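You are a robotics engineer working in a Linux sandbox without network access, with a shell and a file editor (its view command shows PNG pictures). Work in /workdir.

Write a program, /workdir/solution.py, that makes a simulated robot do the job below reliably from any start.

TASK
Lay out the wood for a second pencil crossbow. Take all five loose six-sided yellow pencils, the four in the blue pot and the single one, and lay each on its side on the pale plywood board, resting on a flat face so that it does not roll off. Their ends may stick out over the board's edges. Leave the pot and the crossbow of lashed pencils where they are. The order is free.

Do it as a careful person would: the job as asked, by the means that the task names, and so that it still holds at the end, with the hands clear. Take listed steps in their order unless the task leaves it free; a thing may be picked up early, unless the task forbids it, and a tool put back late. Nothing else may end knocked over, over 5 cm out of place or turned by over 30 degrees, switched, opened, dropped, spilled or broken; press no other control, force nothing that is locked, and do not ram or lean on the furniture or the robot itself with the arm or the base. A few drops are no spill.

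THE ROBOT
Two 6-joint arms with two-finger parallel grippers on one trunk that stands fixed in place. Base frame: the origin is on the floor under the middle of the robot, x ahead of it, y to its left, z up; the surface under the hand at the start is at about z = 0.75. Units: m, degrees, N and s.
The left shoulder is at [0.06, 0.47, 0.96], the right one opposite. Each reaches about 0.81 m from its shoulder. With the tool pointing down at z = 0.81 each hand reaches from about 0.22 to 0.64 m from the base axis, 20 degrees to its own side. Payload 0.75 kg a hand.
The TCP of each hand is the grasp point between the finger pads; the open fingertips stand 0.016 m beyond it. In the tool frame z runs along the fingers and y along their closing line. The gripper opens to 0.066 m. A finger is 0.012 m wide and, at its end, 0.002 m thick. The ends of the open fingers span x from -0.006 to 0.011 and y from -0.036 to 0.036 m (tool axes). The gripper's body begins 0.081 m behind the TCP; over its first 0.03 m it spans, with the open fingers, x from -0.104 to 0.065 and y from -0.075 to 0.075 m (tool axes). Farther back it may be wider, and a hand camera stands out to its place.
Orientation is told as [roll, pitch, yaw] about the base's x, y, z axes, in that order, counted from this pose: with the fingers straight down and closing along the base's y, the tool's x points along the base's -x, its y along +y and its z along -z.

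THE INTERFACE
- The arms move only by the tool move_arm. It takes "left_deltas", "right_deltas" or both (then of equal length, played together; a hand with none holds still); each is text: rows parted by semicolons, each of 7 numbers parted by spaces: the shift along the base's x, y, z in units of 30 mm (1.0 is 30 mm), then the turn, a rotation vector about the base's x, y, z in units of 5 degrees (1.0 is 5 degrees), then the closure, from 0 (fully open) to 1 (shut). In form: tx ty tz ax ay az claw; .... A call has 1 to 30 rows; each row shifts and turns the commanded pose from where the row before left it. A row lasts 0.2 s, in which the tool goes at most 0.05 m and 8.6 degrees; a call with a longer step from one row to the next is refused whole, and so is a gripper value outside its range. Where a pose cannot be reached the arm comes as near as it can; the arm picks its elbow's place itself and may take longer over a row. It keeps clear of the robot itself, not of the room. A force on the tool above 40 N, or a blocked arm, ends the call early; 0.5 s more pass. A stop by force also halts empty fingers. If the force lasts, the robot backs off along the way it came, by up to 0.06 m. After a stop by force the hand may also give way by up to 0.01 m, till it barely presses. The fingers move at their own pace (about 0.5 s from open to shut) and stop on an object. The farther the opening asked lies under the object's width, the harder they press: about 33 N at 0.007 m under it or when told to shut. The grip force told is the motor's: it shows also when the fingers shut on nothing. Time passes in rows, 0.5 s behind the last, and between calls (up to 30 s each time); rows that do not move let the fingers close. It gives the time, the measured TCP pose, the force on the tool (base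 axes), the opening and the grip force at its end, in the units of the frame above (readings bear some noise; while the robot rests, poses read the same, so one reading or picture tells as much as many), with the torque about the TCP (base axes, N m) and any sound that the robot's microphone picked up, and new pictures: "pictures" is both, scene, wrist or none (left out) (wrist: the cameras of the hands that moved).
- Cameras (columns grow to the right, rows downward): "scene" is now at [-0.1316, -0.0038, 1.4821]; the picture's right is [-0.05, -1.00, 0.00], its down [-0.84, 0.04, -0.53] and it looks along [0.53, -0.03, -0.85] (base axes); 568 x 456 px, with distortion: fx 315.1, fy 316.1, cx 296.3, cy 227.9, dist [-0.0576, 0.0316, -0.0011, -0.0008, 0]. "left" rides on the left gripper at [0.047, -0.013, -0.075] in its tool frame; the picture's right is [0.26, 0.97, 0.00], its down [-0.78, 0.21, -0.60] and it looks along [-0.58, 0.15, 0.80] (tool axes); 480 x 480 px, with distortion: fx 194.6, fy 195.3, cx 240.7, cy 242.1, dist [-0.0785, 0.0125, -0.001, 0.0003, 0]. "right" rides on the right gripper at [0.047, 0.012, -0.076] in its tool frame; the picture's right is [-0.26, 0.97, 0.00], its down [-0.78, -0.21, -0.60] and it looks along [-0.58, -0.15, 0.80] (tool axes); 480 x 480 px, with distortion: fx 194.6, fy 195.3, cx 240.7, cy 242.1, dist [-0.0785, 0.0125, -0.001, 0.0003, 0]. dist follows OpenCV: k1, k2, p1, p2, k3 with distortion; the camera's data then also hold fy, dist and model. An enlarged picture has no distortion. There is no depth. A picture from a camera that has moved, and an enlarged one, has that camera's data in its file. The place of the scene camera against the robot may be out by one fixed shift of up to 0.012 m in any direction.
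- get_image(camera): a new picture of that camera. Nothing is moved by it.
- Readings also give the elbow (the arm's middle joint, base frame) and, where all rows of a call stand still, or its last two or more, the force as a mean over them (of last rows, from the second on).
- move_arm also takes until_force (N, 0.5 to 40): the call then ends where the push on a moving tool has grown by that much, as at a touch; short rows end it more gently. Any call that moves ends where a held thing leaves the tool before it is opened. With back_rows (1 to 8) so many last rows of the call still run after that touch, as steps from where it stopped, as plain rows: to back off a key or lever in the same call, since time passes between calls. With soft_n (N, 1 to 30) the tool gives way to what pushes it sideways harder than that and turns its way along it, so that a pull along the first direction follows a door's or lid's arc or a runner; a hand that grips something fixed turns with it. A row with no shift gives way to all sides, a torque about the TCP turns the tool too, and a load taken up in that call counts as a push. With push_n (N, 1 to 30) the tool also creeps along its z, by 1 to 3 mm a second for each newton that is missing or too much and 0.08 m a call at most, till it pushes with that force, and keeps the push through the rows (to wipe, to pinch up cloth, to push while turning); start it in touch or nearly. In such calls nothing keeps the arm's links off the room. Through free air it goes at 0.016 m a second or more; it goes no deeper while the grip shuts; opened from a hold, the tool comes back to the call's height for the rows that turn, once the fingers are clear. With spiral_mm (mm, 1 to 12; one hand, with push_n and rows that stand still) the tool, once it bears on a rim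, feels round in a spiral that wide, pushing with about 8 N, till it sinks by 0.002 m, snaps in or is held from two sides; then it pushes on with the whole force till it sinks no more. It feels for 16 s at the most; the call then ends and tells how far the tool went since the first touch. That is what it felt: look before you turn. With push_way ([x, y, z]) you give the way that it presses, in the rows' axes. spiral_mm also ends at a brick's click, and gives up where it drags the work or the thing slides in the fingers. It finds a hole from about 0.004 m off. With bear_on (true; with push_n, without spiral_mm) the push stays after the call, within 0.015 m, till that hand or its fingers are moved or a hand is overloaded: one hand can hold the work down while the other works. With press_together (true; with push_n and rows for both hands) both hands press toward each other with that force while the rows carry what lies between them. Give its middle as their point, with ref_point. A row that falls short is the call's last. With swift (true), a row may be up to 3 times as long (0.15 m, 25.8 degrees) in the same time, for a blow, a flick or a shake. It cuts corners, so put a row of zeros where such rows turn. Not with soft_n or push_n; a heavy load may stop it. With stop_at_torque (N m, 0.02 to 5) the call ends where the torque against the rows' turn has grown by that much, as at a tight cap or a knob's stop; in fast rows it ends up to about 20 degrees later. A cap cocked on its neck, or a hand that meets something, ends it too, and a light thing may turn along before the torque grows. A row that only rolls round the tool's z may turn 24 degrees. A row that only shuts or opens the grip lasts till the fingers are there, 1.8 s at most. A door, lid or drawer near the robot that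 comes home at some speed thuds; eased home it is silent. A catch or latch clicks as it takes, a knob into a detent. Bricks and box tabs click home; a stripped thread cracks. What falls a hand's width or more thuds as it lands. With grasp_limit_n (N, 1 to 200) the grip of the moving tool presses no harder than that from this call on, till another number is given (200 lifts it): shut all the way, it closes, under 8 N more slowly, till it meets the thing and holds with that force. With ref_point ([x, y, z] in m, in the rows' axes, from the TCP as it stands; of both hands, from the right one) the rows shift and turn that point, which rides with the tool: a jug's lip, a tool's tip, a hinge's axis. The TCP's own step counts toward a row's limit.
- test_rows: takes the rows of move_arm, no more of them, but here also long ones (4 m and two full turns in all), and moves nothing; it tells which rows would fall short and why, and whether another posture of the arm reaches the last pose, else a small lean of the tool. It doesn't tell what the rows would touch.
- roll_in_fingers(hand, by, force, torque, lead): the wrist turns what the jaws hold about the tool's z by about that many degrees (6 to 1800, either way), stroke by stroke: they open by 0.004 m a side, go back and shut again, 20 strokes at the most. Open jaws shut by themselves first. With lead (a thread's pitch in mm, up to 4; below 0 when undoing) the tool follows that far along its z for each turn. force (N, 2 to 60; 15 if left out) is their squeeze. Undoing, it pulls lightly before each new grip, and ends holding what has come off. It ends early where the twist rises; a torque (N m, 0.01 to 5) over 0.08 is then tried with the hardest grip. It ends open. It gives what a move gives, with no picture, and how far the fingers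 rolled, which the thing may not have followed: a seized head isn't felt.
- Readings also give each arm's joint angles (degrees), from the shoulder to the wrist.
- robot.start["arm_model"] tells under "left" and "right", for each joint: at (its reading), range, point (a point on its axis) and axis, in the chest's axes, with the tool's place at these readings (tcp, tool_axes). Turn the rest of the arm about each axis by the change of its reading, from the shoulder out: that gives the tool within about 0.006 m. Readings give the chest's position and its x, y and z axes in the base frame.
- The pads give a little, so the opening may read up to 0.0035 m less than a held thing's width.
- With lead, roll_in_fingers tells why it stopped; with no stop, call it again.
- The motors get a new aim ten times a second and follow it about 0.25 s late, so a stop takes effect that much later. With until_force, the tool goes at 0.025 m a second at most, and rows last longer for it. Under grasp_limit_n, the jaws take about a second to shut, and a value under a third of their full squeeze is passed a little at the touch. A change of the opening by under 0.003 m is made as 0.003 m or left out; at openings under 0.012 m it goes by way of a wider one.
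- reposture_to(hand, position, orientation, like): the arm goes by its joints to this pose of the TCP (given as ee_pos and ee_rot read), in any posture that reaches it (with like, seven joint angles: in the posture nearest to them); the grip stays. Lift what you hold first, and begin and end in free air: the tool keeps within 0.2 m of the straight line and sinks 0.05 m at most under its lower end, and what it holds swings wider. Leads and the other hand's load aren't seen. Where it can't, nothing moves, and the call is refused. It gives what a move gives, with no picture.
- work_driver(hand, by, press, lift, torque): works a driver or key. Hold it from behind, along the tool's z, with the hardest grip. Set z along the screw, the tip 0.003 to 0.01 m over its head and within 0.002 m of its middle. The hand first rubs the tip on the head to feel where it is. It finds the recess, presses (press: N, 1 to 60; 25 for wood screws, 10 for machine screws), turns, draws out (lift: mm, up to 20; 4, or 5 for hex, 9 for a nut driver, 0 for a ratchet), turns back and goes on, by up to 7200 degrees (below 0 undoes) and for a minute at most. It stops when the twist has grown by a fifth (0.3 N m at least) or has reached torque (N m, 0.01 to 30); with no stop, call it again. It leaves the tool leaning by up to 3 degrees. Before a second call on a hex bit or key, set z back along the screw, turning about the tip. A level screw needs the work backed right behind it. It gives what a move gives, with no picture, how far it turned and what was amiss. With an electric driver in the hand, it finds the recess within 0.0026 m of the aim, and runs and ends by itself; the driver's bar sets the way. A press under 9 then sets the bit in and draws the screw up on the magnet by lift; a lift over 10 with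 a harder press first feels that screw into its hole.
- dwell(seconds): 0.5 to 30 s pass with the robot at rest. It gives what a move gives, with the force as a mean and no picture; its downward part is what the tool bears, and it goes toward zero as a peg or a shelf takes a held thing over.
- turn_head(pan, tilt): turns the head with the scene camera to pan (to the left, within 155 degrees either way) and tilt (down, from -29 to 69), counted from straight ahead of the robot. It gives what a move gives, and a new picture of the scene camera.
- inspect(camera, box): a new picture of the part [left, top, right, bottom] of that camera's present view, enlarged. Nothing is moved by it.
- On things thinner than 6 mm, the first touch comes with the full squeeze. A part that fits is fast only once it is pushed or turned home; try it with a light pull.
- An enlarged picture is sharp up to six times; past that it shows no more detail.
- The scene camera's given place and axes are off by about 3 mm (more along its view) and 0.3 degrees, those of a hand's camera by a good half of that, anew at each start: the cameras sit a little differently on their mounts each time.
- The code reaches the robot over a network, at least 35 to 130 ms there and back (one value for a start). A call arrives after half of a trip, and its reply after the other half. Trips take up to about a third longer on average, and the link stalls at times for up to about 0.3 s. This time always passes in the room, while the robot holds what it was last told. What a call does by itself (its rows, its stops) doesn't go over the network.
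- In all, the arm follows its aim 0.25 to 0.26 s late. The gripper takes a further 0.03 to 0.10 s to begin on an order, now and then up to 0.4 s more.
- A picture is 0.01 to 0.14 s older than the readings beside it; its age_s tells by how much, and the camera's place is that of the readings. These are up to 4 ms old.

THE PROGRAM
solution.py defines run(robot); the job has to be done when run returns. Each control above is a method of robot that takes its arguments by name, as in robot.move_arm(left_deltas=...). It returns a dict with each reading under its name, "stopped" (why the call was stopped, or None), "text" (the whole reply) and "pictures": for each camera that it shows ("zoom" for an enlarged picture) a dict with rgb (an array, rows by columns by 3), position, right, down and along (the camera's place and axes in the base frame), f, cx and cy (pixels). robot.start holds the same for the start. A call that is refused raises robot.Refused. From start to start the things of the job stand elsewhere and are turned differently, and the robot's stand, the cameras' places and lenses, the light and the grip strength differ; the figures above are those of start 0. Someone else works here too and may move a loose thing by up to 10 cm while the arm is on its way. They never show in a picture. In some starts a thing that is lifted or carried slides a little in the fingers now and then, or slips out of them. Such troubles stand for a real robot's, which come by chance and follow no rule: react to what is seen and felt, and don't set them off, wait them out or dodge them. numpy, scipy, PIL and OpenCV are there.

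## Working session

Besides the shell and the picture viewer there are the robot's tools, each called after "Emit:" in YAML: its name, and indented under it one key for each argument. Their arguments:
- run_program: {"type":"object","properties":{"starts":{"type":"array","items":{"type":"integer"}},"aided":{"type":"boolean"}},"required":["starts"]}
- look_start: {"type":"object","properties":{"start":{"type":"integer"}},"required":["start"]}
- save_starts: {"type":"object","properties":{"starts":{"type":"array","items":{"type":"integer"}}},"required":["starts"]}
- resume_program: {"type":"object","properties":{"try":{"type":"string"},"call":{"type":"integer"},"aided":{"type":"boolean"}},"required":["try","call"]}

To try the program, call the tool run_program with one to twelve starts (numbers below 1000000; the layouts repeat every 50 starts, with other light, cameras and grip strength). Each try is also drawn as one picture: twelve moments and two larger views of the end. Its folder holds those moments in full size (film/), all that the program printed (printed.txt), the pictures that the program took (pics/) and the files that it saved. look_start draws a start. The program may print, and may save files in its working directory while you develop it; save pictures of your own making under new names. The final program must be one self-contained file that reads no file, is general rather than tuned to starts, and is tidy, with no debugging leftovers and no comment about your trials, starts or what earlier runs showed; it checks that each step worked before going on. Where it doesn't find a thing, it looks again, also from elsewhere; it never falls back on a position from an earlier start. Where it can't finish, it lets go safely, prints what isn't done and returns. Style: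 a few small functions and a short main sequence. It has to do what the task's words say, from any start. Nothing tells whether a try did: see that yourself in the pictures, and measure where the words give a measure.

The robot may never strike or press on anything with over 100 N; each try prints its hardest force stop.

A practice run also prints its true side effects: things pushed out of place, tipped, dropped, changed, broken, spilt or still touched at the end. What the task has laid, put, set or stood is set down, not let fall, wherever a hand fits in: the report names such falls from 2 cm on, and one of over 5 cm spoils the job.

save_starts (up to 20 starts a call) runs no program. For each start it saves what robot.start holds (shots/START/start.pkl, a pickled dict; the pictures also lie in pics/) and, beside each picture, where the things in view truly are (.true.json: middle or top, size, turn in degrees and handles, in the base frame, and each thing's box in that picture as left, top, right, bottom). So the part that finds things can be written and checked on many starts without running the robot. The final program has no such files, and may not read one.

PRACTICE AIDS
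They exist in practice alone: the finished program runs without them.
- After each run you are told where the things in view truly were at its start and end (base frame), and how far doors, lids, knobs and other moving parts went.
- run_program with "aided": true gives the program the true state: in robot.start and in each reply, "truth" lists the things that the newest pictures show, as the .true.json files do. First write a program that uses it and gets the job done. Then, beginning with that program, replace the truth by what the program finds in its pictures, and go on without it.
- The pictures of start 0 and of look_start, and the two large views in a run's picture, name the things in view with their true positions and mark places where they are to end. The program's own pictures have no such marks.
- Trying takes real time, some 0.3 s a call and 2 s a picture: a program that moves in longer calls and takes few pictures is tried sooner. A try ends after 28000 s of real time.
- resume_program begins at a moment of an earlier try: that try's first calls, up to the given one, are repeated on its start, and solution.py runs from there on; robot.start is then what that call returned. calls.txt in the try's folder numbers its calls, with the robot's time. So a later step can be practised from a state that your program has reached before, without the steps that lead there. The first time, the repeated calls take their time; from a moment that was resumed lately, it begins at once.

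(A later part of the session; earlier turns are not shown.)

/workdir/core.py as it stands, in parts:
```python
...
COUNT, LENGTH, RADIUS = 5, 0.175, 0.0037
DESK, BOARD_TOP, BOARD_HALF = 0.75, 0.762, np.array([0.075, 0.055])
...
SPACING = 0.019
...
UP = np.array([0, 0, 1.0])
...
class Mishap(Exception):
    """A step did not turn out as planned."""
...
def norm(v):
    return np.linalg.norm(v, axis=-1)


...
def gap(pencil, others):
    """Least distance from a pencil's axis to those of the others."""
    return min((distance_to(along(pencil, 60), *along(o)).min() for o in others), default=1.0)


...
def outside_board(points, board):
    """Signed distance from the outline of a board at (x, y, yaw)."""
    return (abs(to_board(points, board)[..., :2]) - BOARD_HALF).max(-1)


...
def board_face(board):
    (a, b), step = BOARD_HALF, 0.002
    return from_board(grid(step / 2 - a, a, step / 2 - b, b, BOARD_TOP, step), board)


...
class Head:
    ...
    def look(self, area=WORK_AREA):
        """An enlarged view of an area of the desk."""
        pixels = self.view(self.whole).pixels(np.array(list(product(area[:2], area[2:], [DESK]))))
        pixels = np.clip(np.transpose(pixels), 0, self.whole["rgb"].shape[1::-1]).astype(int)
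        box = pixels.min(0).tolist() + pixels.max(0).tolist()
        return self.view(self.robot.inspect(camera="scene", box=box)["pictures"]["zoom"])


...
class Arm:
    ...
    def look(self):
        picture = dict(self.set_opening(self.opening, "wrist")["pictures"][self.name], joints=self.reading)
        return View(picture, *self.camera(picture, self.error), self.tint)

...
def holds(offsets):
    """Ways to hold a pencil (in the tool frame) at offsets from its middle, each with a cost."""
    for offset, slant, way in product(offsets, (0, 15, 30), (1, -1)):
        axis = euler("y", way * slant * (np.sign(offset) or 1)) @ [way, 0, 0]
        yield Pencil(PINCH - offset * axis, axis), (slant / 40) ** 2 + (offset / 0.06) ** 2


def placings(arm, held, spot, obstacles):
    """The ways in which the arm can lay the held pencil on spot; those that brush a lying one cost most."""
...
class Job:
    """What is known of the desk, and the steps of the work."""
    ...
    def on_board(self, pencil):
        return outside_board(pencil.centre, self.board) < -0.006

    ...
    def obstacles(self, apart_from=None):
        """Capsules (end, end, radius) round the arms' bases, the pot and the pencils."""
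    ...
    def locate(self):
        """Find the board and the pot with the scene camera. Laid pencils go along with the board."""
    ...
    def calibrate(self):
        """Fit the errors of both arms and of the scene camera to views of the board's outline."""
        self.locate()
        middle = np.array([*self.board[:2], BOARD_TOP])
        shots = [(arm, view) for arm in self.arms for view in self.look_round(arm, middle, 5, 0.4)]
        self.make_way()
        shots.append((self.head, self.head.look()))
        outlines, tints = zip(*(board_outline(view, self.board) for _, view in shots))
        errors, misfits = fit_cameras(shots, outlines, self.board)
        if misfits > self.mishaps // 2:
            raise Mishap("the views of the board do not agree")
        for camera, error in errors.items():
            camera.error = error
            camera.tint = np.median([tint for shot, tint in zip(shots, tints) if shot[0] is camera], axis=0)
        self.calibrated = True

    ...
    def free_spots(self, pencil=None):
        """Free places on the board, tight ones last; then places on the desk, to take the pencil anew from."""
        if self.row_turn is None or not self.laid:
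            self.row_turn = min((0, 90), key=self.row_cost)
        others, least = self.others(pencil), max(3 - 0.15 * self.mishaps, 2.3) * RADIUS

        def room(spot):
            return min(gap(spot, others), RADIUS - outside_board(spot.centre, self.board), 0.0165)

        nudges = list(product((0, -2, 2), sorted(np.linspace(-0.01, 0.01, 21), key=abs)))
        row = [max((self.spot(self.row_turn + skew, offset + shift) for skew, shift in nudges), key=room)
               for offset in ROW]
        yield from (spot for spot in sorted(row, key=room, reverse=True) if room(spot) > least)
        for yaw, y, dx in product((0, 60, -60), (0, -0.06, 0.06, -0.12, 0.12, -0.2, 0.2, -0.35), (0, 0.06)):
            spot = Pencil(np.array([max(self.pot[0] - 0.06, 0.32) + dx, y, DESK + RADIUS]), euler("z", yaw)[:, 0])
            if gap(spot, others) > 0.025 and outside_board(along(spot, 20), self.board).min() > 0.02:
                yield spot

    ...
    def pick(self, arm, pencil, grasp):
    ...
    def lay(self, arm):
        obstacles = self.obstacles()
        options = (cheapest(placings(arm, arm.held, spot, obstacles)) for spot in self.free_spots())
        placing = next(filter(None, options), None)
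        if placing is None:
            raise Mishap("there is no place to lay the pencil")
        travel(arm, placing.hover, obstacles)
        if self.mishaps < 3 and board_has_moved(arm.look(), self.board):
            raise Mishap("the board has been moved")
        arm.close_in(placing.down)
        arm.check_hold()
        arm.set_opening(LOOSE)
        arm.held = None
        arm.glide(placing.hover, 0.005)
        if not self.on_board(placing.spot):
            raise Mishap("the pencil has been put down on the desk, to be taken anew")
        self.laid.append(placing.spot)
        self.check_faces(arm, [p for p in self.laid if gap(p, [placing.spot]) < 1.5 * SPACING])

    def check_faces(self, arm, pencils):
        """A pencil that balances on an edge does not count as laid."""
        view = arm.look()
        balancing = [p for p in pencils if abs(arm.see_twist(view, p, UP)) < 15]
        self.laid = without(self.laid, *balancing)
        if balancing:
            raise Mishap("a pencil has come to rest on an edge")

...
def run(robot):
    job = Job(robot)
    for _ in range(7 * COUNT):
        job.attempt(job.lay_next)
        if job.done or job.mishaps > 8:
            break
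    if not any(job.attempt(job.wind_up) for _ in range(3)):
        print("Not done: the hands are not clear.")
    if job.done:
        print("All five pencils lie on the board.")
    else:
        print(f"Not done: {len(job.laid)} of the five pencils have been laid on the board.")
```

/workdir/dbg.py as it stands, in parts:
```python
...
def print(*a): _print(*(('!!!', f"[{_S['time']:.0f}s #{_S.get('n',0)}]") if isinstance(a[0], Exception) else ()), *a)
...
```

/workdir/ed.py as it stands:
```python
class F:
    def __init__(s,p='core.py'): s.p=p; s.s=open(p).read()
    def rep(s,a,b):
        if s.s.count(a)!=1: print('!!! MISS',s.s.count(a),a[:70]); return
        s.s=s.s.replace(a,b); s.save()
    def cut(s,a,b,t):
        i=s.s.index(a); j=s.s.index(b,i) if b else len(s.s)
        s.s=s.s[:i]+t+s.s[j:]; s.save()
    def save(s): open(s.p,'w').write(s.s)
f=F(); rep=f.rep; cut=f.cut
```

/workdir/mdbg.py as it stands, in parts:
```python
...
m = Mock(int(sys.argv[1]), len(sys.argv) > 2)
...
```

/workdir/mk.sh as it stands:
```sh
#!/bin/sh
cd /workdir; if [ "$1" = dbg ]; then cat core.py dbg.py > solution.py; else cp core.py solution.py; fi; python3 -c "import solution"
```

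```bash
cd /workdir && cat mdbg.py; (NOISE=.002 timeout 500 python3 mdbg.py 301 f > /tmp/m301.txt 2>&1 &) ; NOISE=.002 timeout 500 python3 mdbg.py 306 f > /tmp/m306.txt 2>&1; NOISE=.002 timeout 500 python3 mdbg.py 308 f > /tmp/m308.txt 2>&1; for s in 301 306; do tr '|' '\n' < /tmp/m$s.txt | grep -E "survey|choose|moved|desk" | tail -22 | head -14 | tr -s ' ' | sed 's/array//g' | cut -c1-200; echo; done
```

```text
import sys, mock, core
from mock import *
m = Mock(int(sys.argv[1]), len(sys.argv) > 2)
def e(p): 
    t = min(m.pencils(), key=lambda t: mismatch(p, t)); return f"{p.centre.round(3)} lean {np.degrees(np.arccos(p.axis[2])):.0f} err {((p.centre - t.centre) * 1000).round()}"
def wrap(name, after):
    f = getattr(Job, name)
    def g(s, *a, **k): r = f(s, *a, **k); after(s, r); return r
    setattr(Job, name, g)
wrap('scan', lambda s, r: print(round(m.t), 'scan', len(r), [e(p) for p in r if min(norm(p.centre - t.centre) for t in m.pencils()) > .006]))
wrap('survey', lambda s, r: print('  survey potted', len(s.potted), 'laid', len(s.laid), [e(p) for p in s.strays]))
wrap('choose', lambda s, r: print('  choose', r[0].name, e(r[1]), r[2].opening, round(r[2].cost, 1)))
run(m)
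the pencil has been put down on the desk, to be taken anew
 survey potted 0 laid 0 ['[ 0.442 -0.127 0.766] lean 90 err [-4. -7. -0.]', '[ 0.465 -0.131 0.766] lean 90 err [ 0. -1. -0.]', '[ 0.316 -0.201 0.766] lean 90 err [-8. 3. 12.]', '[0.282 0.025 0.766] le
 choose right [ 0.464 -0.131 0.766] lean 90 err [-0. -1. 0.] 0.024 3.6
the pencil has been put down on the desk, to be taken anew
 survey potted 0 laid 0 ['[ 0.442 -0.127 0.766] lean 90 err [-4. -7. -0.]', '[ 0.374 -0.003 0.766] lean 90 err [-8. 0. 12.]', '[ 0.316 -0.201 0.766] lean 90 err [-8. 3. 12.]', '[0.282 0.025 0.766] lea
 choose left [ 0.382 -0.004 0.754] lean 90 err [ 0. -0. 0.] 0.024 2.3
the pencil has been put down on the desk, to be taken anew
 survey potted 0 laid 0 ['[ 0.442 -0.127 0.766] lean 90 err [-4. -7. -0.]', '[ 0.316 -0.201 0.766] lean 90 err [-8. 3. 12.]', '[0.282 0.025 0.766] lean 90 err [-7. 0. 12.]', '[ 0.314 -0.345 0.766] lea
 choose left [0.288 0.024 0.754] lean 90 err [ 0. -1. 0.] 0.024 2.1
the pencil has been put down on the desk, to be taken anew
 survey potted 0 laid 0 ['[ 0.442 -0.127 0.766] lean 90 err [-4. -7. -0.]', '[ 0.316 -0.201 0.766] lean 90 err [-8. 3. 12.]', '[0.311 0.002 0.766] lean 90 err [-7. 0. 12.]', '[ 0.314 -0.345 0.766] lea
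 choose left [0.318 0.002 0.754] lean 90 err [1. 0. 0.] 0.024 1.8
the pencil has been put down on the desk, to be taken anew
 survey potted 0 laid 0 ['[ 0.442 -0.127 0.766] lean 90 err [-4. -7. -0.]', '[ 0.316 -0.201 0.766] lean 90 err [-8. 3. 12.]', '[ 0.311 -0.002 0.766] lean 90 err [-7. 0. 12.]', '[ 0.314 -0.345 0.766] l

 survey potted 1 laid 3 ['[0.401 0.096 0.766] lean 90 err [ 2. 2. -0.]']
 choose left [0.4 0.096 0.766] lean 90 err [1. 2. 0.] 0.014 9.0
MOCK board moved 561
 survey potted 1 laid 3 ['[0.399 0.097 0.766] lean 90 err [-13. -26. -0.]']
 choose right [ 0.311 -0.123 0.841] lean 12 err [0. 0. 1.] 0.024 2.8
the board has been moved
MOCK board moved 616
 survey potted 0 laid 3 ['[0.367 0.134 0.766] lean 90 err [ 1. 2. -0.]']
 choose left [0.368 0.134 0.766] lean 90 err [ 1. 2. -0.] 0.014 9.3
 survey potted 0 laid 0 ['[0.37 0.15 0.766] lean 90 err [ 2. 2. -0.]', '[0.354 0.13 0.766] lean 90 err [ 6. 4. -7.]', '[0.372 0.172 0.766] lean 90 err [ 1. 2. -0.]', '[0.368 0.188 0.766] lean 90 err [
 choose left [0.351 0.138 0.773] lean 90 err [ 3. 11. 1.] 0.024 1.0
the pencil has been put down on the desk, to be taken anew
 survey potted 0 laid 0 ['[0.37 0.15 0.766] lean 90 err [ 2. 2. -0.]', '[0.372 0.172 0.766] lean 90 err [ 1. 2. -0.]', '[0.368 0.188 0.766] lean 90 err [ 2. 3. -0.]', '[0.302 0.002 0.766] lean 90 err 
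 choose left [0.31 0.002 0.754] lean 90 err [1. 2. 0.] 0.024 1.9
```

```bash
cd /workdir && cat > x8.py <<'E'
import os; os.environ["OMP_NUM_THREADS"]="1"
import pickle, time
from core import *
class R: start=pickle.load(open('shots/0/start.pkl','rb')); Refused=ValueError
def cell(a):
    pot,x,y=a; s=''
    for yaw in (0,45,90,135):
        j=Job(R); j.board=np.array([x,y,yaw]); j.pot=np.array([*pot,.75]); j.potted=[]
        if outside_board(j.pot,j.board)<.05: s+='.'; continue
        spots=[p for p in islice(j.free_spots(),5) if j.on_board(p)]; ob=j.obstacles()
        s+=str(sum(any(True for arm in j.arms for h,c in holds([0,-.03,.03,-.06,.06]) for p in placings(arm,h,sp,ob)) for sp in spots))
    return s
from multiprocessing import Pool
with Pool(2) as P:
  for pot in ((.27,-.25),(.37,-.2)):
    Y=(-.2,-.15,-.1,-.05,0,.1,.2,.28); print(pot,Y)
    for x in (.25,.3,.36,.42,.45,.48,.51): print(x,*P.map(cell,[(pot,x,y) for y in Y]),sep='\t',flush=True)
E
timeout 570 python3 x8.py; grep -E "survey|choose|moved|desk|Not|longer" /tmp/m308.txt | tail -12 | tr -s ' ' | cut -c1-200
```

```text
(0.27, -0.25) (-0.2, -0.15, -0.1, -0.05, 0, 0.1, 0.2, 0.28)
0.25	....	....	555.	5555	5555	5555	5555	5555
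0.3	....	....	5555	5555	5555	5555	5555	5555
0.36	....	.5.5	5555	5555	5555	5555	5555	5555
0.42	5555	5555	5555	5555	5555	5555	5555	5555
0.45	5555	5555	5555	5555	5555	5555	5555	5555
0.48	5555	5555	5555	5555	5555	5555	5555	5555
0.51	5353	5353	5353	5353	5353	5353	0353	0353
(0.37, -0.2) (-0.2, -0.15, -0.1, -0.05, 0, 0.1, 0.2, 0.28)
0.25	..0.	.53.	.555	5555	5555	5555	5555	5555
0.3	....	....	.5..	5555	5555	5555	5555	5555
0.36	....	....	....	555.	5555	5555	5555	5555
0.42	....	....	...5	5555	5555	5555	5555	5555
0.45	....	....	.5.5	5555	5555	5555	5555	5555
0.48	..5.	..55	.555	5555	5555	5555	5555	5555
0.51	5.5.	5353	5353	5353	5353	5353	0353	0353
the pencil has been put down on the desk, to be taken anew
 survey potted 1 laid 0 ['[ 0.422 -0.027 0.766] lean 90 err [ -6. -17. -0.]', '[0.39 0.025 0.766] lean 90 err [ 0. -0. -0.]', '[ 0.32 -0.12 0.766] lean 90 err [-7. 1. 12.]', '[0.312 0.196 0.766] lean 
 choose right [ 0.326 -0.121 0.754] lean 90 err [-1. -0. 0.] 0.024 4.9
 survey potted 1 laid 0 ['[ 0.429 -0.012 0.766] lean 90 err [ 1. -1. -0.]', '[0.39 0.025 0.766] lean 90 err [ 0. -0. -0.]', '[0.312 0.196 0.766] lean 90 err [-6. -3. 12.]']
 choose right [ 0.37 -0.191 0.831] lean 30 err [-0. -1. 1.] 0.024 1.7
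 survey potted 1 laid 0 ['[ 0.429 -0.012 0.766] lean 90 err [ 1. -1. -0.]', '[0.39 0.025 0.766] lean 90 err [ 0. -0. -0.]', '[ 0.352 -0.104 0.766] lean 90 err [-20. -23. 12.]', '[0.312 0.196 0.766] le
MOCK board moved 1825
 choose left [0.318 0.2 0.754] lean 90 err [-0. 0. 0.] 0.024 1.7
the pencil has been put down on the desk, to be taken anew
 survey potted 1 laid 0 ['[0.369 0.04 0.766] lean 90 err [ 0. -0. -0.]', '[0.343 0.086 0.766] lean 90 err [ 0. -0. -0.]', '[ 0.364 -0.08 0.766] lean 90 err [-8. 0. 12.]', '[0.314 0.197 0.766] lean 90 
 choose right [ 0.37 -0.19 0.831] lean 30 err [-0. -0. 1.] 0.024 2.1
Not done: 0 of the five pencils have been laid on the board.
```

```bash
cd /workdir && python3 - <<'E'
from ed import *
cut('''        if not self.on_board(placing.spot):
''','''    def check_faces''','''        if self.on_board(placing.spot):
            self.laid.append(placing.spot)
            self.check_faces(arm, [p for p in self.laid if gap(p, [placing.spot]) < 1.5 * SPACING])
        elif not any(map(self.on_board, self.strays)):
            raise Mishap("the pencil had to be put on the desk, to be taken anew")

''')
rep('''        if self.row_turn is None or not self.laid:
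            self.row_turn = min((0, 90), key=self.row_cost)
        others, least = self.others(pencil), max(3 - 0.15 * self.mishaps, 2.3) * RADIUS
''','''        others, least = self.others(pencil), max(3 - 0.15 * self.mishaps, 2.3) * RADIUS
        if self.row_turn is None or not any(map(self.on_board, others)):
            self.row_turn = min((0, 90), key=self.row_cost)
''')
E
cat > hf.sh <<'E'
NOISE=.002 python3 mock.py $1 $2 f | sed -u 's/the \(left\|right\) arm stopped: MOCK//g; s/MOCK //g; s/a pencil has come to rest on an edge/e/g; s/relay | the pencil had to be put on the desk, to be taken anew/D/g; s/the board has been moved/A/g; s/board moved [0-9]*/b/g; s/ slip/s/g; s/high release [0-9.]*/H/g; s/relay/r/g; s/the pencil is no longer where it was seen/L/g; s/the pencil is not in front of the fingers/F/g; s/the views of the board do not agree/V/g; s/ | / /g'
E
bash hf.sh 300 340 > /tmp/hf.txt 2>&1; cut -c1-260 /tmp/hf.txt
```

```text
Still running in the background as job /tmp/bash_jobs.1000/cf47f7f850a6 (pid 6982).
```

```bash
cd /workdir && sed 's/pot.*sim/sim/' /tmp/hf.txt | cut -c1-200
```

```text
300 on=3 sim 2737 cpu 96 worst 0.0004 right@1062 b b V b A b b A s r b L b A s s s b A H r e e e Not done: 2 of the five pencils have been laid on the board.
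301 on=5 sim 1163 cpu 47 worst 0.0033 right@337 b A s s b s b A
302 on=5 sim 1018 cpu 31 worst 0.0035 right@845 b V b A s e b b A e
303 on=5 sim 1040 cpu 35 worst 0.0034 right@704 e b e e b A s e b H r b A
304 on=5 sim 1344 cpu 41 worst 0.0033 right@1067 b A b A s b e b b b A e e e b A
305 on=5 sim 774 cpu 26 worst 0.0017 left@670 e b L e
306 on=5 sim 2092 cpu 74 worst 0.0018 left@1507 b A e e b A s b s b e s b b A b A s r e b A H b A
307 on=5 sim 1739 cpu 61 worst -0.0288 right@11 s s b A s b s the left arm did not arrive F e b F e b L b A e e
308 on=4 sim 2668 cpu 92 worst -0.0037 right@836 b b V b V b A s s s L L L L e b H r b F e b A s r b e b L s b b A e b A s e s Not done: 4 of the five pencils have been laid on the board.
309 on=5 sim 688 cpu 23 worst -0.0201 right@644 s b A s s
310 on=5 sim 635 cpu 21 worst 0.0022 right@579 s s
311 on=5 sim 1023 cpu 34 worst 0.002 right@807 s b A s H s e s b b
312 on=5 sim 1936 cpu 60 worst -0.0007 right@1402 b A s b A s the right arm did not arrive e s b A s r e b s b b A b s
313 on=5 sim 1276 cpu 39 worst 0.0018 right@1207 b A b b b L b s s b e
314 on=4 sim 2501 cpu 97 worst 0.0035 right@603 b V s b s b b s s e s s r L L L L L L L L L L L Not done: 4 of the five pencils have been laid on the board.
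315 on=5 sim 770 cpu 24 worst 0.0035 right@635 s b the left hand does not hold a pencil b
316 on=5 sim 623 cpu 18 worst 0.0021 right@562 b s
317 on=5 sim 1019 cpu 35 worst 0.0017 right@518 s b b A s e b L
318 on=5 sim 890 cpu 32 worst 0.0031 right@617 b A b s s s e H b
319 on=5 sim 1307 cpu 50 worst 0.0035 right@458 s b e s b L r s b A s
320 on=5 sim 661 cpu 22 worst -0.0006 right@619 s b e b b
321 on=5 sim 2562 cpu 100 worst 0.0033 right@568 b b V e b s b A s e b e s r b b e e b A s s e b F e b b H r b e
322 on=5 sim 739 cpu 26 worst 0.0021 right@509 s e e
323 on=4 sim 1383 cpu 166 worst 0.0011 right@615 b V b A e s b no pencil can be reached L L L no pencil can be reached no pencil can be reached no pencil can be reached no pencil can be reached no pen
324 on=5 sim 1077 cpu 37 worst 0.0039 left@197 b s e s b s s e b A b e
325 on=5 sim 1451 cpu 47 worst 0.0004 right@1328 b V b A s s b L b A H r e L L b s s b H r L
326 on=5 sim 607 cpu 20 worst 0.0033 right@418 b H r
327 on=5 sim 803 cpu 25 worst -0.0361 right@11 b V e b e
328 on=5 sim 629 cpu 21 worst 0.0033 right@574 s s
329 on=5 sim 1286 cpu 44 worst 0.0032 right@390 b s b A s b F e b L s e
330 on=4 sim 2740 cpu 117 worst 0.0024 right@416 b V b b b s s e b H r e s s L L L L e L no pencil can be reached no pencil can be reached L L L L L L F L L F F Not done: 4 of the five pencils have be
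331 on=5 sim 798 cpu 27 worst 0.0027 right@761 s s b A
332 on=5 sim 865 cpu 28 worst 0.0022 right@623 s b H r L L L b b A
333 on=5 sim 1163 cpu 40 worst 0.0032 right@338 b A s b r s
334 on=5 sim 1065 cpu 32 worst 0.0034 right@993 s b A s b H r A b
335 on=5 sim 1228 cpu 42 worst 0.0034 right@459 b e b L s b b A s e b
336 on=5 sim 741 cpu 24 worst 0.0022 right@683 e s b b A
337 on=5 sim 712 cpu 23 worst -0.0005 right@306 b b A s b b
338 on=1 sim 2251 cpu 98 worst 0.0043 right@1163 b the left hand does not hold a pencil b the left hand does not hold a pencil s the left hand does not hold a pencil e A A A A A A s F the left hand do
339 on=4 sim 2655 cpu 107 worst 0.0017 right@841 b A s L b L s b b s b e e e s b A s b L b A s b e s b A Not done: 3 of the five pencils have been laid on the board.
```

```bash
cd /workdir && cp core.py core_v6.py && cat >> mdbg.py <<'E'
print('END board', m.board, 'pot', m.pot, *[f'\n {p.centre} {p.axis}' for p in m.P])
E
sed -i "s/^run(m)/wrap('calibrate', lambda s, r: print(round(m.t), 'calib', *[a.error[:6] - m.A[a.name].off[:6] for a in s.arms], s.head.error))\nrun(m)/" mdbg.py
for s in 323 338; do NOISE=.002 timeout 400 python3 mdbg.py $s f > /tmp/m$s.txt 2>&1 & done; wait;  for s in 314 330; do NOISE=.002 timeout 300 python3 mdbg.py $s f > /tmp/m$s.txt 2>&1 & done; wait; head -4 /tmp/m338.txt | cut -c1-220; for s in 323 314 330; do echo; tail -14 /tmp/m$s.txt | tr -s ' ' | cut -c1-200; done
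```

```text
MOCK board moved 86
132 calib [ 1.187  0.997 -0.066 -0.136  0.375 -2.103] [-1.43   0.117  0.016 -0.018  0.17  -0.69 ] [ 0.011 -0.001  0.005  0.007 -0.262 -0.569]
161 scan 4 ['[ 0.333 -0.236  0.841] lean 11 err [ 5. -9.  1.]', '[ 0.351 -0.201  0.84 ] lean 13 err [ 4. -9.  0.]', '[ 0.299 -0.215  0.84 ] lean 12 err [ 5. -7.  0.]', '[ 0.317 -0.181  0.841] lean 11 err [ 6. -8.  1.]']
  survey potted 4 laid 0 ['[0.348 0.238 0.766] lean 90 err [  8. -12.  12.]']

MOCK board moved 1313
1325 scan 1 ['[ 0.229 -0.224 0.754] lean 90 err [-30. -6. 0.]']
no pencil can be reached
1353 scan 1 ['[ 0.244 -0.221 0.754] lean 90 err [-14. -3. 0.]']
 survey potted 0 laid 4 ['[ 0.243 -0.217 0.766] lean 90 err [-16. -0. 12.]']
1375 scan 1 ['[ 0.229 -0.224 0.754] lean 90 err [-30. -7. 0.]']
no pencil can be reached
Not done: 4 of the five pencils have been laid on the board.
END board [0.328 0.111 9.591] pot [ 0.32 -0.2 0.75] 
 [0.346 0.116 0.766] [ 0.17 -0.986 0. ] 
 [ 0.259 -0.217 0.754] [0.979 0.203 0. ] 
 [0.327 0.111 0.766] [ 0.165 -0.986 0. ] 
 [0.368 0.12 0.766] [ 0.159 -0.987 0. ] 
 [0.31 0.114 0.766] [ 0.168 -0.986 0. ]

 survey potted 0 laid 4 ['[ 0.361 -0.099 0.766] lean 90 err [-33. 30. 12.]']
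2445 scan 0 []
the pencil is no longer where it was seen
2475 scan 0 []
 survey potted 0 laid 4 ['[ 0.361 -0.099 0.766] lean 90 err [-33. 30. 12.]']
2492 scan 0 []
the pencil is no longer where it was seen
Not done: 4 of the five pencils have been laid on the board.
END board [ 0.443 -0.172 70.126] pot [ 0.27 -0.2 0.75] 
 [ 0.394 -0.129 0.754] [ 0.658 -0.753 0. ] 
 [ 0.48 -0.184 0.766] [ 0.337 0.941 -0. ] 
 [ 0.463 -0.177 0.766] [-0.337 -0.941 -0. ] 
 [ 0.444 -0.172 0.766] [ 0.337 0.941 -0. ] 
 [ 0.43 -0.166 0.766] [-0.34 -0.94 0. ]

 choose left [0.32 0.056 0.765] lean 82 err [-74. 7. -1.] 0.024 1.4
the pencil is not in front of the fingers
2695 scan 0 []
 survey potted 0 laid 4 ['[0.287 0.071 0.766] lean 90 err [-45. -6. 12.]']
2722 scan 4 ['[0.322 0.054 0.76 ] lean 85 err [-72. 5. -6.]', '[0.353 0.104 0.766] lean 90 err [-44. 3. 0.]', '[0.354 0.127 0.766] lean 90 err [-47. 3. 0.]', '[0.35 0.048 0.766] lean 90 err [-42. 7. 0
 choose left [0.322 0.054 0.76 ] lean 85 err [-72. 5. -6.] 0.024 1.7
the pencil is not in front of the fingers
Not done: 4 of the five pencils have been laid on the board.
END board [ 0.396 0.085 86.176] pot [ 0.32 -0.25 0.75] 
 [0.332 0.077 0.754] [-0.992 -0.129 -0. ] 
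 [0.401 0.124 0.766] [-0.998 0.068 -0. ] 
 [0.398 0.101 0.766] [-0.998 0.067 0. ] 
 [0.394 0.049 0.766] [-0.998 0.068 0. ] 
 [0.392 0.041 0.766] [-0.996 0.086 -0. ]
```

```bash
cd /workdir && python3 - <<'E'
from ed import *
rep('''        middle = np.array([*self.board[:2], BOARD_TOP])
        shots''','''        before, middle = board_face(self.board), np.array([*self.board[:2], BOARD_TOP])
        shots''')
rep('''        shots.append((self.head, self.head.look()))
''','''        self.locate()
        shots.append((self.head, self.scene))
''')
rep('''        if misfits > self.mishaps // 2:
''','''        moved = norm(board_face(self.board) - before).max() > 0.004
        if misfits + 2 * moved > self.mishaps // 2:
''')
rep('range(7 * COUNT)','range(10 * COUNT)')
E
cp core.py core_v6.py; bash hf.sh 338 339 | cut -c1-200; sed -n '/^class Job/,$p' core.py
```

```text
338 on=4 pot [ 0.32 -0.2 ] board [ 0.33  0.11 51.18] sim 1385 cpu 59 worst 0.002 right@895 b V b V s b e b b L a pencil is nowhere to be seen L b H r e b
class Job:
    """What is known of the desk, and the steps of the work."""

    def __init__(self, robot):
        self.arms = [Arm(robot, "left"), Arm(robot, "right")]
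        self.head = Head(robot)
        self.board = self.pot = self.scene = self.row_turn = None
        self.potted = None               # pencils in the pot; None while that is unknown
        self.laid, self.strays = [], []  # lying pencils: done, and still to be laid
        self.tried = []                  # what was looked at from where since the last success
        self.refused, self.mishaps = robot.Refused, 0
        self.calibrated = self.done = False

    def holder(self):
        return next((arm for arm in self.arms if arm.holding), None)

    def on_board(self, pencil):
        return outside_board(pencil.centre, self.board) < -0.006

    def nearest_arms(self, point):
        return sorted(self.arms, key=lambda arm: norm(arm.shoulder - point))

    def obstacles(self, apart_from=None):
        """Capsules (end, end, radius) round the arms' bases, the pot and the pencils."""
        found = [(arm.shoulder - 0.12 * UP, arm.shoulder - 0.03 * UP, 0.09) for arm in self.arms]
        if self.pot is None:
            return found + [((DESK - 101) * UP, (DESK - 100) * UP, 100 + LENGTH)]  # a pencil may stand anywhere
        for angle in range(0, 360, 30):
            foot = self.pot + euler("z", angle)[:, 0] * (POT_RADIUS - 0.005)
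            found.append((foot, foot + (POT_RIM - DESK - 0.005) * UP, 0.01))
        if self.potted is None:
            found.append((self.pot + 0.1 * UP, self.pot + 0.13 * UP, 0.075))
        return found + [(*along(p), RADIUS + 0.004 * p.axis[2]) for p in self.others(apart_from)]

    def others(self, pencil):
        return without(self.laid + self.strays + (self.potted or []), pencil)

    def make_way(self, working=None):
        """Park the arms that have nothing to do."""
        for arm in self.arms:
            if arm is not working and not arm.parked:
                travel(arm, PARKED, self.obstacles())
                arm.anchor()

    def look_round(self, arm, target, count, spin_weight=0.0):
        self.make_way(arm)
        arm.opening = WIDE
        views, eyes = [], [self.scene.position] + [eye for aim, eye in self.tried if norm(aim - target) < 0.03]
        for q in viewpoints(arm, target, eyes, self.obstacles(), count, spin_weight):
            travel(arm, q, self.obstacles())
            views.append(arm.look())
        self.tried.append((target, views[0].position))
        return views

    def locate(self):
        """Find the board and the pot with the scene camera. Laid pencils go along with the board."""
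        for pan in (0, 25, -25):
            self.head.face(pan)
            self.scene = self.head.look()
            board, pot = find_board(self.scene), find_pot(self.scene)
            if board is not None and pot is not None:
                break
        else:
            raise Mishap("the board or the pot is not to be seen")
        if self.board is not None:
            board[2] -= 180 * round((board[2] - self.board[2]) / 180)
            self.laid = [Pencil(from_board(to_board(p.centre, self.board), board),
                                euler("z", board[2] - self.board[2]) @ p.axis) for p in self.laid]
        self.board, self.pot = board, pot

    def calibrate(self):
        """Fit the errors of both arms and of the scene camera to views of the board's outline."""
        self.locate()
        before, middle = board_face(self.board), np.array([*self.board[:2], BOARD_TOP])
        shots = [(arm, view) for arm in self.arms for view in self.look_round(arm, middle, 5, 0.4)]
        self.make_way()
        self.locate()
        shots.append((self.head, self.scene))
        outlines, tints = zip(*(board_outline(view, self.board) for _, view in shots))
        errors, misfits = fit_cameras(shots, outlines, self.board)
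        moved = norm(board_face(self.board) - before).max() > 0.004
        if misfits + 2 * moved > self.mishaps // 2:
            raise Mishap("the views of the board do not agree")
        for camera, error in errors.items():
            camera.error = error
            camera.tint = np.median([tint for shot, tint in zip(shots, tints) if shot[0] is camera], axis=0)
        self.calibrated = True

    def scan(self, arm, target):
        """The pencils round target, from three views of the hand camera and the scene camera's."""
        space = grid(*around(target, 0.11), np.arange(DESK - 0.004, DESK + 0.19, 0.002), 0.002)
        space = space[(norm(space[..., :2] - self.pot[:2]) > POT_RADIUS) | (space[..., 2] > POT_RIM - 0.01)]
        views = self.look_round(arm, target, 3) + [self.scene]
        found = [grounded(refine(pencil, views)) for pencil in find_pencils(views, space)]
        found = [p for p in found if is_real(p, views if upright(p) else views[:-1], self.pot)]
        return [p for i, p in enumerate(found) if not among(p, found[:i], 0.005)]

    def lying(self, view):
        """The pencils that one view shows lying on the desk or the board."""
        plane = grid(*WORK_AREA, BOARD_TOP + RADIUS, 0.0015).reshape(-1, 3)
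        for pencil in self.potted:
            plane = plane[distance_to(plane, *view.cast(along(pencil), BOARD_TOP + RADIUS)) > 0.012]
        return find_pencils([view], plane)

    def survey(self):
        """Find what stands in the pot, and sort the lying pencils into laid ones and strays."""
        self.locate()
        close = self.head.look(around(self.board, 0.18))
        if not self.holder():
            self.potted = None
            found = self.scan(self.nearest_arms(self.pot)[0], self.pot + 0.13 * UP)
            self.potted = [p for p in found if along(p)[:, 2].max() > POT_RIM - 0.02]
        lying = [p for p in self.lying(close) if self.on_board(p)]
        lying += [p for p in self.lying(self.scene) if not among(p, lying, 0.012)]
        flat = [p for p in lying if self.on_board(p) and gap(p, without(lying, p)) > RADIUS]
        set_down, self.laid = self.laid, []
        for spot in set_down:
            flat.sort(key=lambda p: mismatch(p, spot))
            if flat and mismatch(flat[0], spot) < 0.014:
                self.laid.append(flat.pop(0))
            elif self.on_board(spot) and gap(spot, lying) > 0.012 and close.shows(along(spot, 20)[5:-5]):
                self.laid.append(spot)
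        strays = sorted(without(lying, *self.laid), key=lambda p: outside_board(p.centre, self.board))
        self.strays, self.done = strays[:COUNT - len(self.laid)], len(self.laid) == COUNT

    def search(self):
        """Look for a missing pencil with the hand cameras."""
        for y, x in product((-0.3, -0.1, 0.1, 0.3), (0.26, 0.42)):
            target = np.array([x, y, DESK + 0.05])
            seen = self.lying(*self.look_round(self.nearest_arms(target)[0], target, 1))
            self.strays = [p for p in seen if not among(p, self.laid, 0.014)]
            if self.strays:
                return
        raise Mishap("a pencil is nowhere to be seen")

    def spot(self, yaw, offset):
        """A place on the board, offset from its middle toward the pot's arm and slid away from the platform."""
        axis, across, _ = euler("z", (self.board[2] + yaw + 90) % 180 - 90).T
        centre = np.array([*self.board[:2], BOARD_TOP + RADIUS])
        centre += offset * across * np.sign(across @ (self.nearest_arms(self.pot)[0].shoulder - centre))
        slide = LENGTH / 2 - (centre[0] - PLATFORM_EDGE - 0.015) / max(axis[0], 0.01)
        return Pencil(centre + np.clip(slide, 0, 0.028) * axis, axis)

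    def row_cost(self, yaw):
        """How awkward a row at this angle to the board is to lay and to see."""
        arm, obstacles = self.nearest_arms(self.pot)[0], self.obstacles()
        row = [self.spot(yaw, offset) for offset in ROW]
        shaded = max((along(spot, 20)[:, 0] < SHADOW_EDGE + 0.02).mean() for spot in row)
        return max(min((cost + placing.cost for held, cost in holds([0.055])
                        for placing in placings(arm, held, spot, obstacles)), default=50)
                   for spot in row[1::3]) + yaw / 90 + 100 * shaded ** 3

    def free_spots(self, pencil=None):
        """Free places on the board, tight ones last; then places on the desk, to take the pencil anew from."""
        others, least = self.others(pencil), max(3 - 0.15 * self.mishaps, 2.3) * RADIUS
        if self.row_turn is None or not any(map(self.on_board, others)):
            self.row_turn = min((0, 90), key=self.row_cost)

        def room(spot):
            return min(gap(spot, others), RADIUS - outside_board(spot.centre, self.board), 0.0165)

        nudges = list(product((0, -2, 2), sorted(np.linspace(-0.01, 0.01, 21), key=abs)))
        row = [max((self.spot(self.row_turn + skew, offset + shift) for skew, shift in nudges), key=room)
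               for offset in ROW]
        yield from (spot for spot in sorted(row, key=room, reverse=True) if room(spot) > least)
        for yaw, y, dx in product((0, 60, -60), (0, -0.06, 0.06, -0.12, 0.12, -0.2, 0.2, -0.35), (0, 0.06)):
            spot = Pencil(np.array([max(self.pot[0] - 0.06, 0.32) + dx, y, DESK + RADIUS]), euler("z", yaw)[:, 0])
            if gap(spot, others) > 0.025 and outside_board(along(spot, 20), self.board).min() > 0.02:
                yield spot

    def way_out(self, pencil):
        """The shift that lifts a pencil free: out of the pot without dragging on its wall."""
        foot = along(pencil)[0]
        if not upright(pencil) or norm((foot - self.pot)[:2]) > POT_RADIUS + 0.005:
            return 0.05 * UP
        at_rim = foot + pencil.axis * (POT_RIM - foot[2]) / pencil.axis[2]
        return (at_rim - foot) * [0.4, 0.4, 0] + (POT_RIM - DESK + 0.02) * UP

    def choose(self, pencils):
        """An arm, one of the pencils and a grasp from which it can be laid down."""
        plans = []
        for pencil in pencils:
            obstacles, lift = self.obstacles(pencil), self.way_out(pencil)
            buried = any(lies_under(pencil, other) for other in without(pencils, pencil))
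            for spot, arm in product(islice(self.free_spots(pencil), 20), self.nearest_arms(pencil.centre)):
                grasp = plan_grasp(arm, pencil, lift, spot, obstacles)
                if grasp:
                    plans.append((grasp.cost + 10 * buried - 5 * self.on_board(spot), arm, pencil, grasp))
                    break
        if not plans:
            raise Mishap("no pencil can be reached")
        return sorted(plans, key=lambda plan: plan[0])[self.mishaps // 2 % len(plans)][1:]

    def examine(self, stray):
        """The exact poses of a stray pencil and of the strays that touch it, from close by."""
        found = self.scan(self.nearest_arms(stray.centre)[0], stray.centre)
        heap, exact = [p for p in self.strays if gap(p, [stray]) < 3 * RADIUS], []
        for pencil in heap:
            found.sort(key=lambda p: mismatch(pencil, p))
            if found and mismatch(pencil, found[0]) < 0.04 and not among(found[0], self.laid, 0.005):
                exact.append(found.pop(0))
        if not exact:
            raise Mishap("the pencil is no longer where it was seen")
        self.strays = without(self.strays, *heap) + exact
        return exact

    def next_pencils(self):
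        """The pencils to choose from: strays before the pot, but others after repeated mishaps."""
        if not self.strays and not self.potted:
            self.search()
        index = self.mishaps // 2 % (len(self.strays) + bool(self.potted))
        return self.examine(self.strays[index]) if index < len(self.strays) else self.potted

    def pick(self, arm, pencil, grasp):
        self.make_way(arm)
        arm.opening = grasp.opening
        travel(arm, grasp.standoff, self.obstacles())
        view = arm.look()
        stations = np.clip((PINCH - grasp.held.centre) @ grasp.held.axis, -0.06, 0.06) + np.linspace(-0.02, 0.02, 15)
        if not view.shows(pencil.centre + stations[:, None] * pencil.axis, 0.002):
            raise Mishap("the pencil is not in front of the fingers")
        arm.close_in(grasp.grip)
        place, axes = arm.pose(arm.joints)
        arm.held = Pencil(axes.T @ (pencil.centre - place) * [1, 0, 1], unit(axes.T @ pencil.axis * [1, 0, 1]))
        arm.set_opening(SHUT)
        arm.check_hold()
        self.strays, self.potted = without(self.strays, pencil), without(self.potted, pencil)
        arm.glide(grasp.lifted, 0.012)
        place, axes = arm.pose(arm.joints)
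        twist = arm.see_twist(arm.look(), Pencil(place + axes @ arm.held.centre, axes @ arm.held.axis), axes[:, 1])
        arm.check_hold()
        # A pencil that is gripped askew goes on turning toward its faces.
        arm.held = arm.held._replace(twist=30 * np.sin(np.radians(3 * twist)))

    def lay(self, arm):
        obstacles = self.obstacles()
        options = (cheapest(placings(arm, arm.held, spot, obstacles)) for spot in self.free_spots())
        placing = next(filter(None, options), None)
        if placing is None:
            raise Mishap("there is no place to lay the pencil")
        travel(arm, placing.hover, obstacles)
        if self.mishaps < 3 and board_has_moved(arm.look(), self.board):
            raise Mishap("the board has been moved")
        arm.close_in(placing.down)
        arm.check_hold()
        arm.set_opening(LOOSE)
        arm.held = None
        arm.glide(placing.hover, 0.005)
        if self.on_board(placing.spot):
            self.laid.append(placing.spot)
            self.check_faces(arm, [p for p in self.laid if gap(p, [placing.spot]) < 1.5 * SPACING])
        elif not any(map(self.on_board, self.strays)):
            raise Mishap("the pencil had to be put on the desk, to be taken anew")

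    def check_faces(self, arm, pencils):
        """A pencil that balances on an edge does not count as laid."""
        view = arm.look()
        balancing = [p for p in pencils if abs(arm.see_twist(view, p, UP)) < 15]
        self.laid = without(self.laid, *balancing)
        if balancing:
            raise Mishap("a pencil has come to rest on an edge")

    def lay_next(self):
        self.make_way()
        if not self.calibrated:
            self.calibrate()
        self.survey()
        if not self.done:
            if not self.holder():
                self.pick(*self.choose(self.next_pencils()))
            self.lay(self.holder())

    def wind_up(self):
        if self.holder():
            self.lay(self.holder())
        self.make_way()

    def attempt(self, step):
        """Do a step and tell whether it worked. After one that did not, the arms get clear first."""
        try:
            for arm in self.arms:
                if self.mishaps and not arm.parked:
                    arm.back_off()
            step()
            self.mishaps, self.tried = 0, []
        except (Mishap, self.refused) as mishap:
            print(mishap)
            self.mishaps += 1
        return not self.mishaps


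def run(robot):
    job = Job(robot)
    for _ in range(10 * COUNT):
        job.attempt(job.lay_next)
        if job.done or job.mishaps > 8:
            break
    if not any(job.attempt(job.wind_up) for _ in range(3)):
        print("Not done: the hands are not clear.")
    if job.done:
        print("All five pencils lie on the board.")
    else:
        print(f"Not done: {len(job.laid)} of the five pencils have been laid on the board.")
```

```bash
cd /workdir && NOISE=.002 timeout 400 python3 mdbg.py 338 f 2>&1 | tail -22 | tr -s ' ' | cut -c1-190
```

```text
1188 scan 0 []
 survey potted 0 laid 4 []
MOCK board moved 1198
1233 scan 5 ['[0.329 0.099 0.766] lean 90 err [-12. -22. -0.]', '[0.348 0.092 0.766] lean 90 err [-10. -18. -0.]', '[0.313 0.101 0.762] lean 88 err [-15. -28. -3.]', '[0.359 0.063 0.766] lea
 choose left [0.313 0.101 0.762] lean 88 err [-15. -28. -3.] 0.024 1.8
MOCK high release 0.018556549402629963
MOCK relay
a pencil has come to rest on an edge
1287 scan 0 []
 survey potted 0 laid 4 ['[0.462 0.076 0.766] lean 90 err [-8. -2. 12.]']
1314 scan 1 []
 choose left [0.471 0.077 0.754] lean 90 err [-0. -0. 0.] 0.024 2.4
MOCK board moved 1366
1374 scan 0 []
 survey potted 0 laid 5 []
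All five pencils lie on the board.
END board [ 0.354 0.115 53.872] pot [ 0.32 -0.2 0.75] 
 [0.336 0.128 0.766] [-0.588 -0.809 0. ] 
 [0.286 0.094 0.773] [0.6 0.8 0. ] 
 [0.351 0.115 0.766] [-0.585 -0.811 0. ] 
 [0.373 0.104 0.766] [-0.592 -0.806 0. ] 
 [0.387 0.094 0.766] [-0.591 -0.807 0. ]
```

```bash
cd /workdir && python3 - <<'E'
from ed import *
rep('''        if self.pot is None:
            return found + [((DESK - 101) * UP, (DESK - 100) * UP, 100 + LENGTH)]  # a pencil may stand anywhere
''','''        if self.pot is None:  # a pencil may stand anywhere: one huge capsule covers the desk
            return found + [((DESK - 101) * UP, (DESK - 100) * UP, 100 + LENGTH)]
''')
rep('''    def pick(self, arm, pencil, grasp):
''','''    def pick(self, arm, pencil, grasp):
        """Take the pencil, lift it free and see how its faces lie between the fingers."""
''')
rep('''    def lay(self, arm):
''','''    def lay(self, arm):
        """Set the held pencil down, a flat face first, on the first free place within reach."""
''')
E
cp core.py core_v7.py; ./mk.sh; cmp core.py solution.py && echo clean; grep -nE "open\(|pickle|truth|debug|TODO" solution.py; timeout 200 python3 mock.py 0 4
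```

```text
clean
0 on=5 pot [ 0.27 -0.2 ] board [  0.31   0.14 176.55] sim 498 cpu 20 worst 0.0033 right@300 | 
1 on=5 pot [ 0.37 -0.25] board [ 0.37 -0.01 49.84] sim 528 cpu 22 worst 0.0033 right@342 | 
2 on=5 pot [ 0.37 -0.15] board [  0.41   0.07 124.88] sim 541 cpu 21 worst 0.0035 right@414 | 
3 on=0 pot [ 0.27 -0.25] board [  0.35  -0.03 139.19] sim 199 cpu 6 worst 0.0364 left@110 | MOCK row too long 27 9.0 | MOCK row too long 27 9.0 | MOCK row too long 27 9.0 | MOCK row too long 27 9.0 | MOCK row too long 27 9.0 | MOCK row too long 27 9.0 | MOCK row too long 27 9.0 | MOCK row too long 27 9.0 | MOCK row too long 27 9.0 | Not done: 0 of the five pencils have been laid on the board.
```

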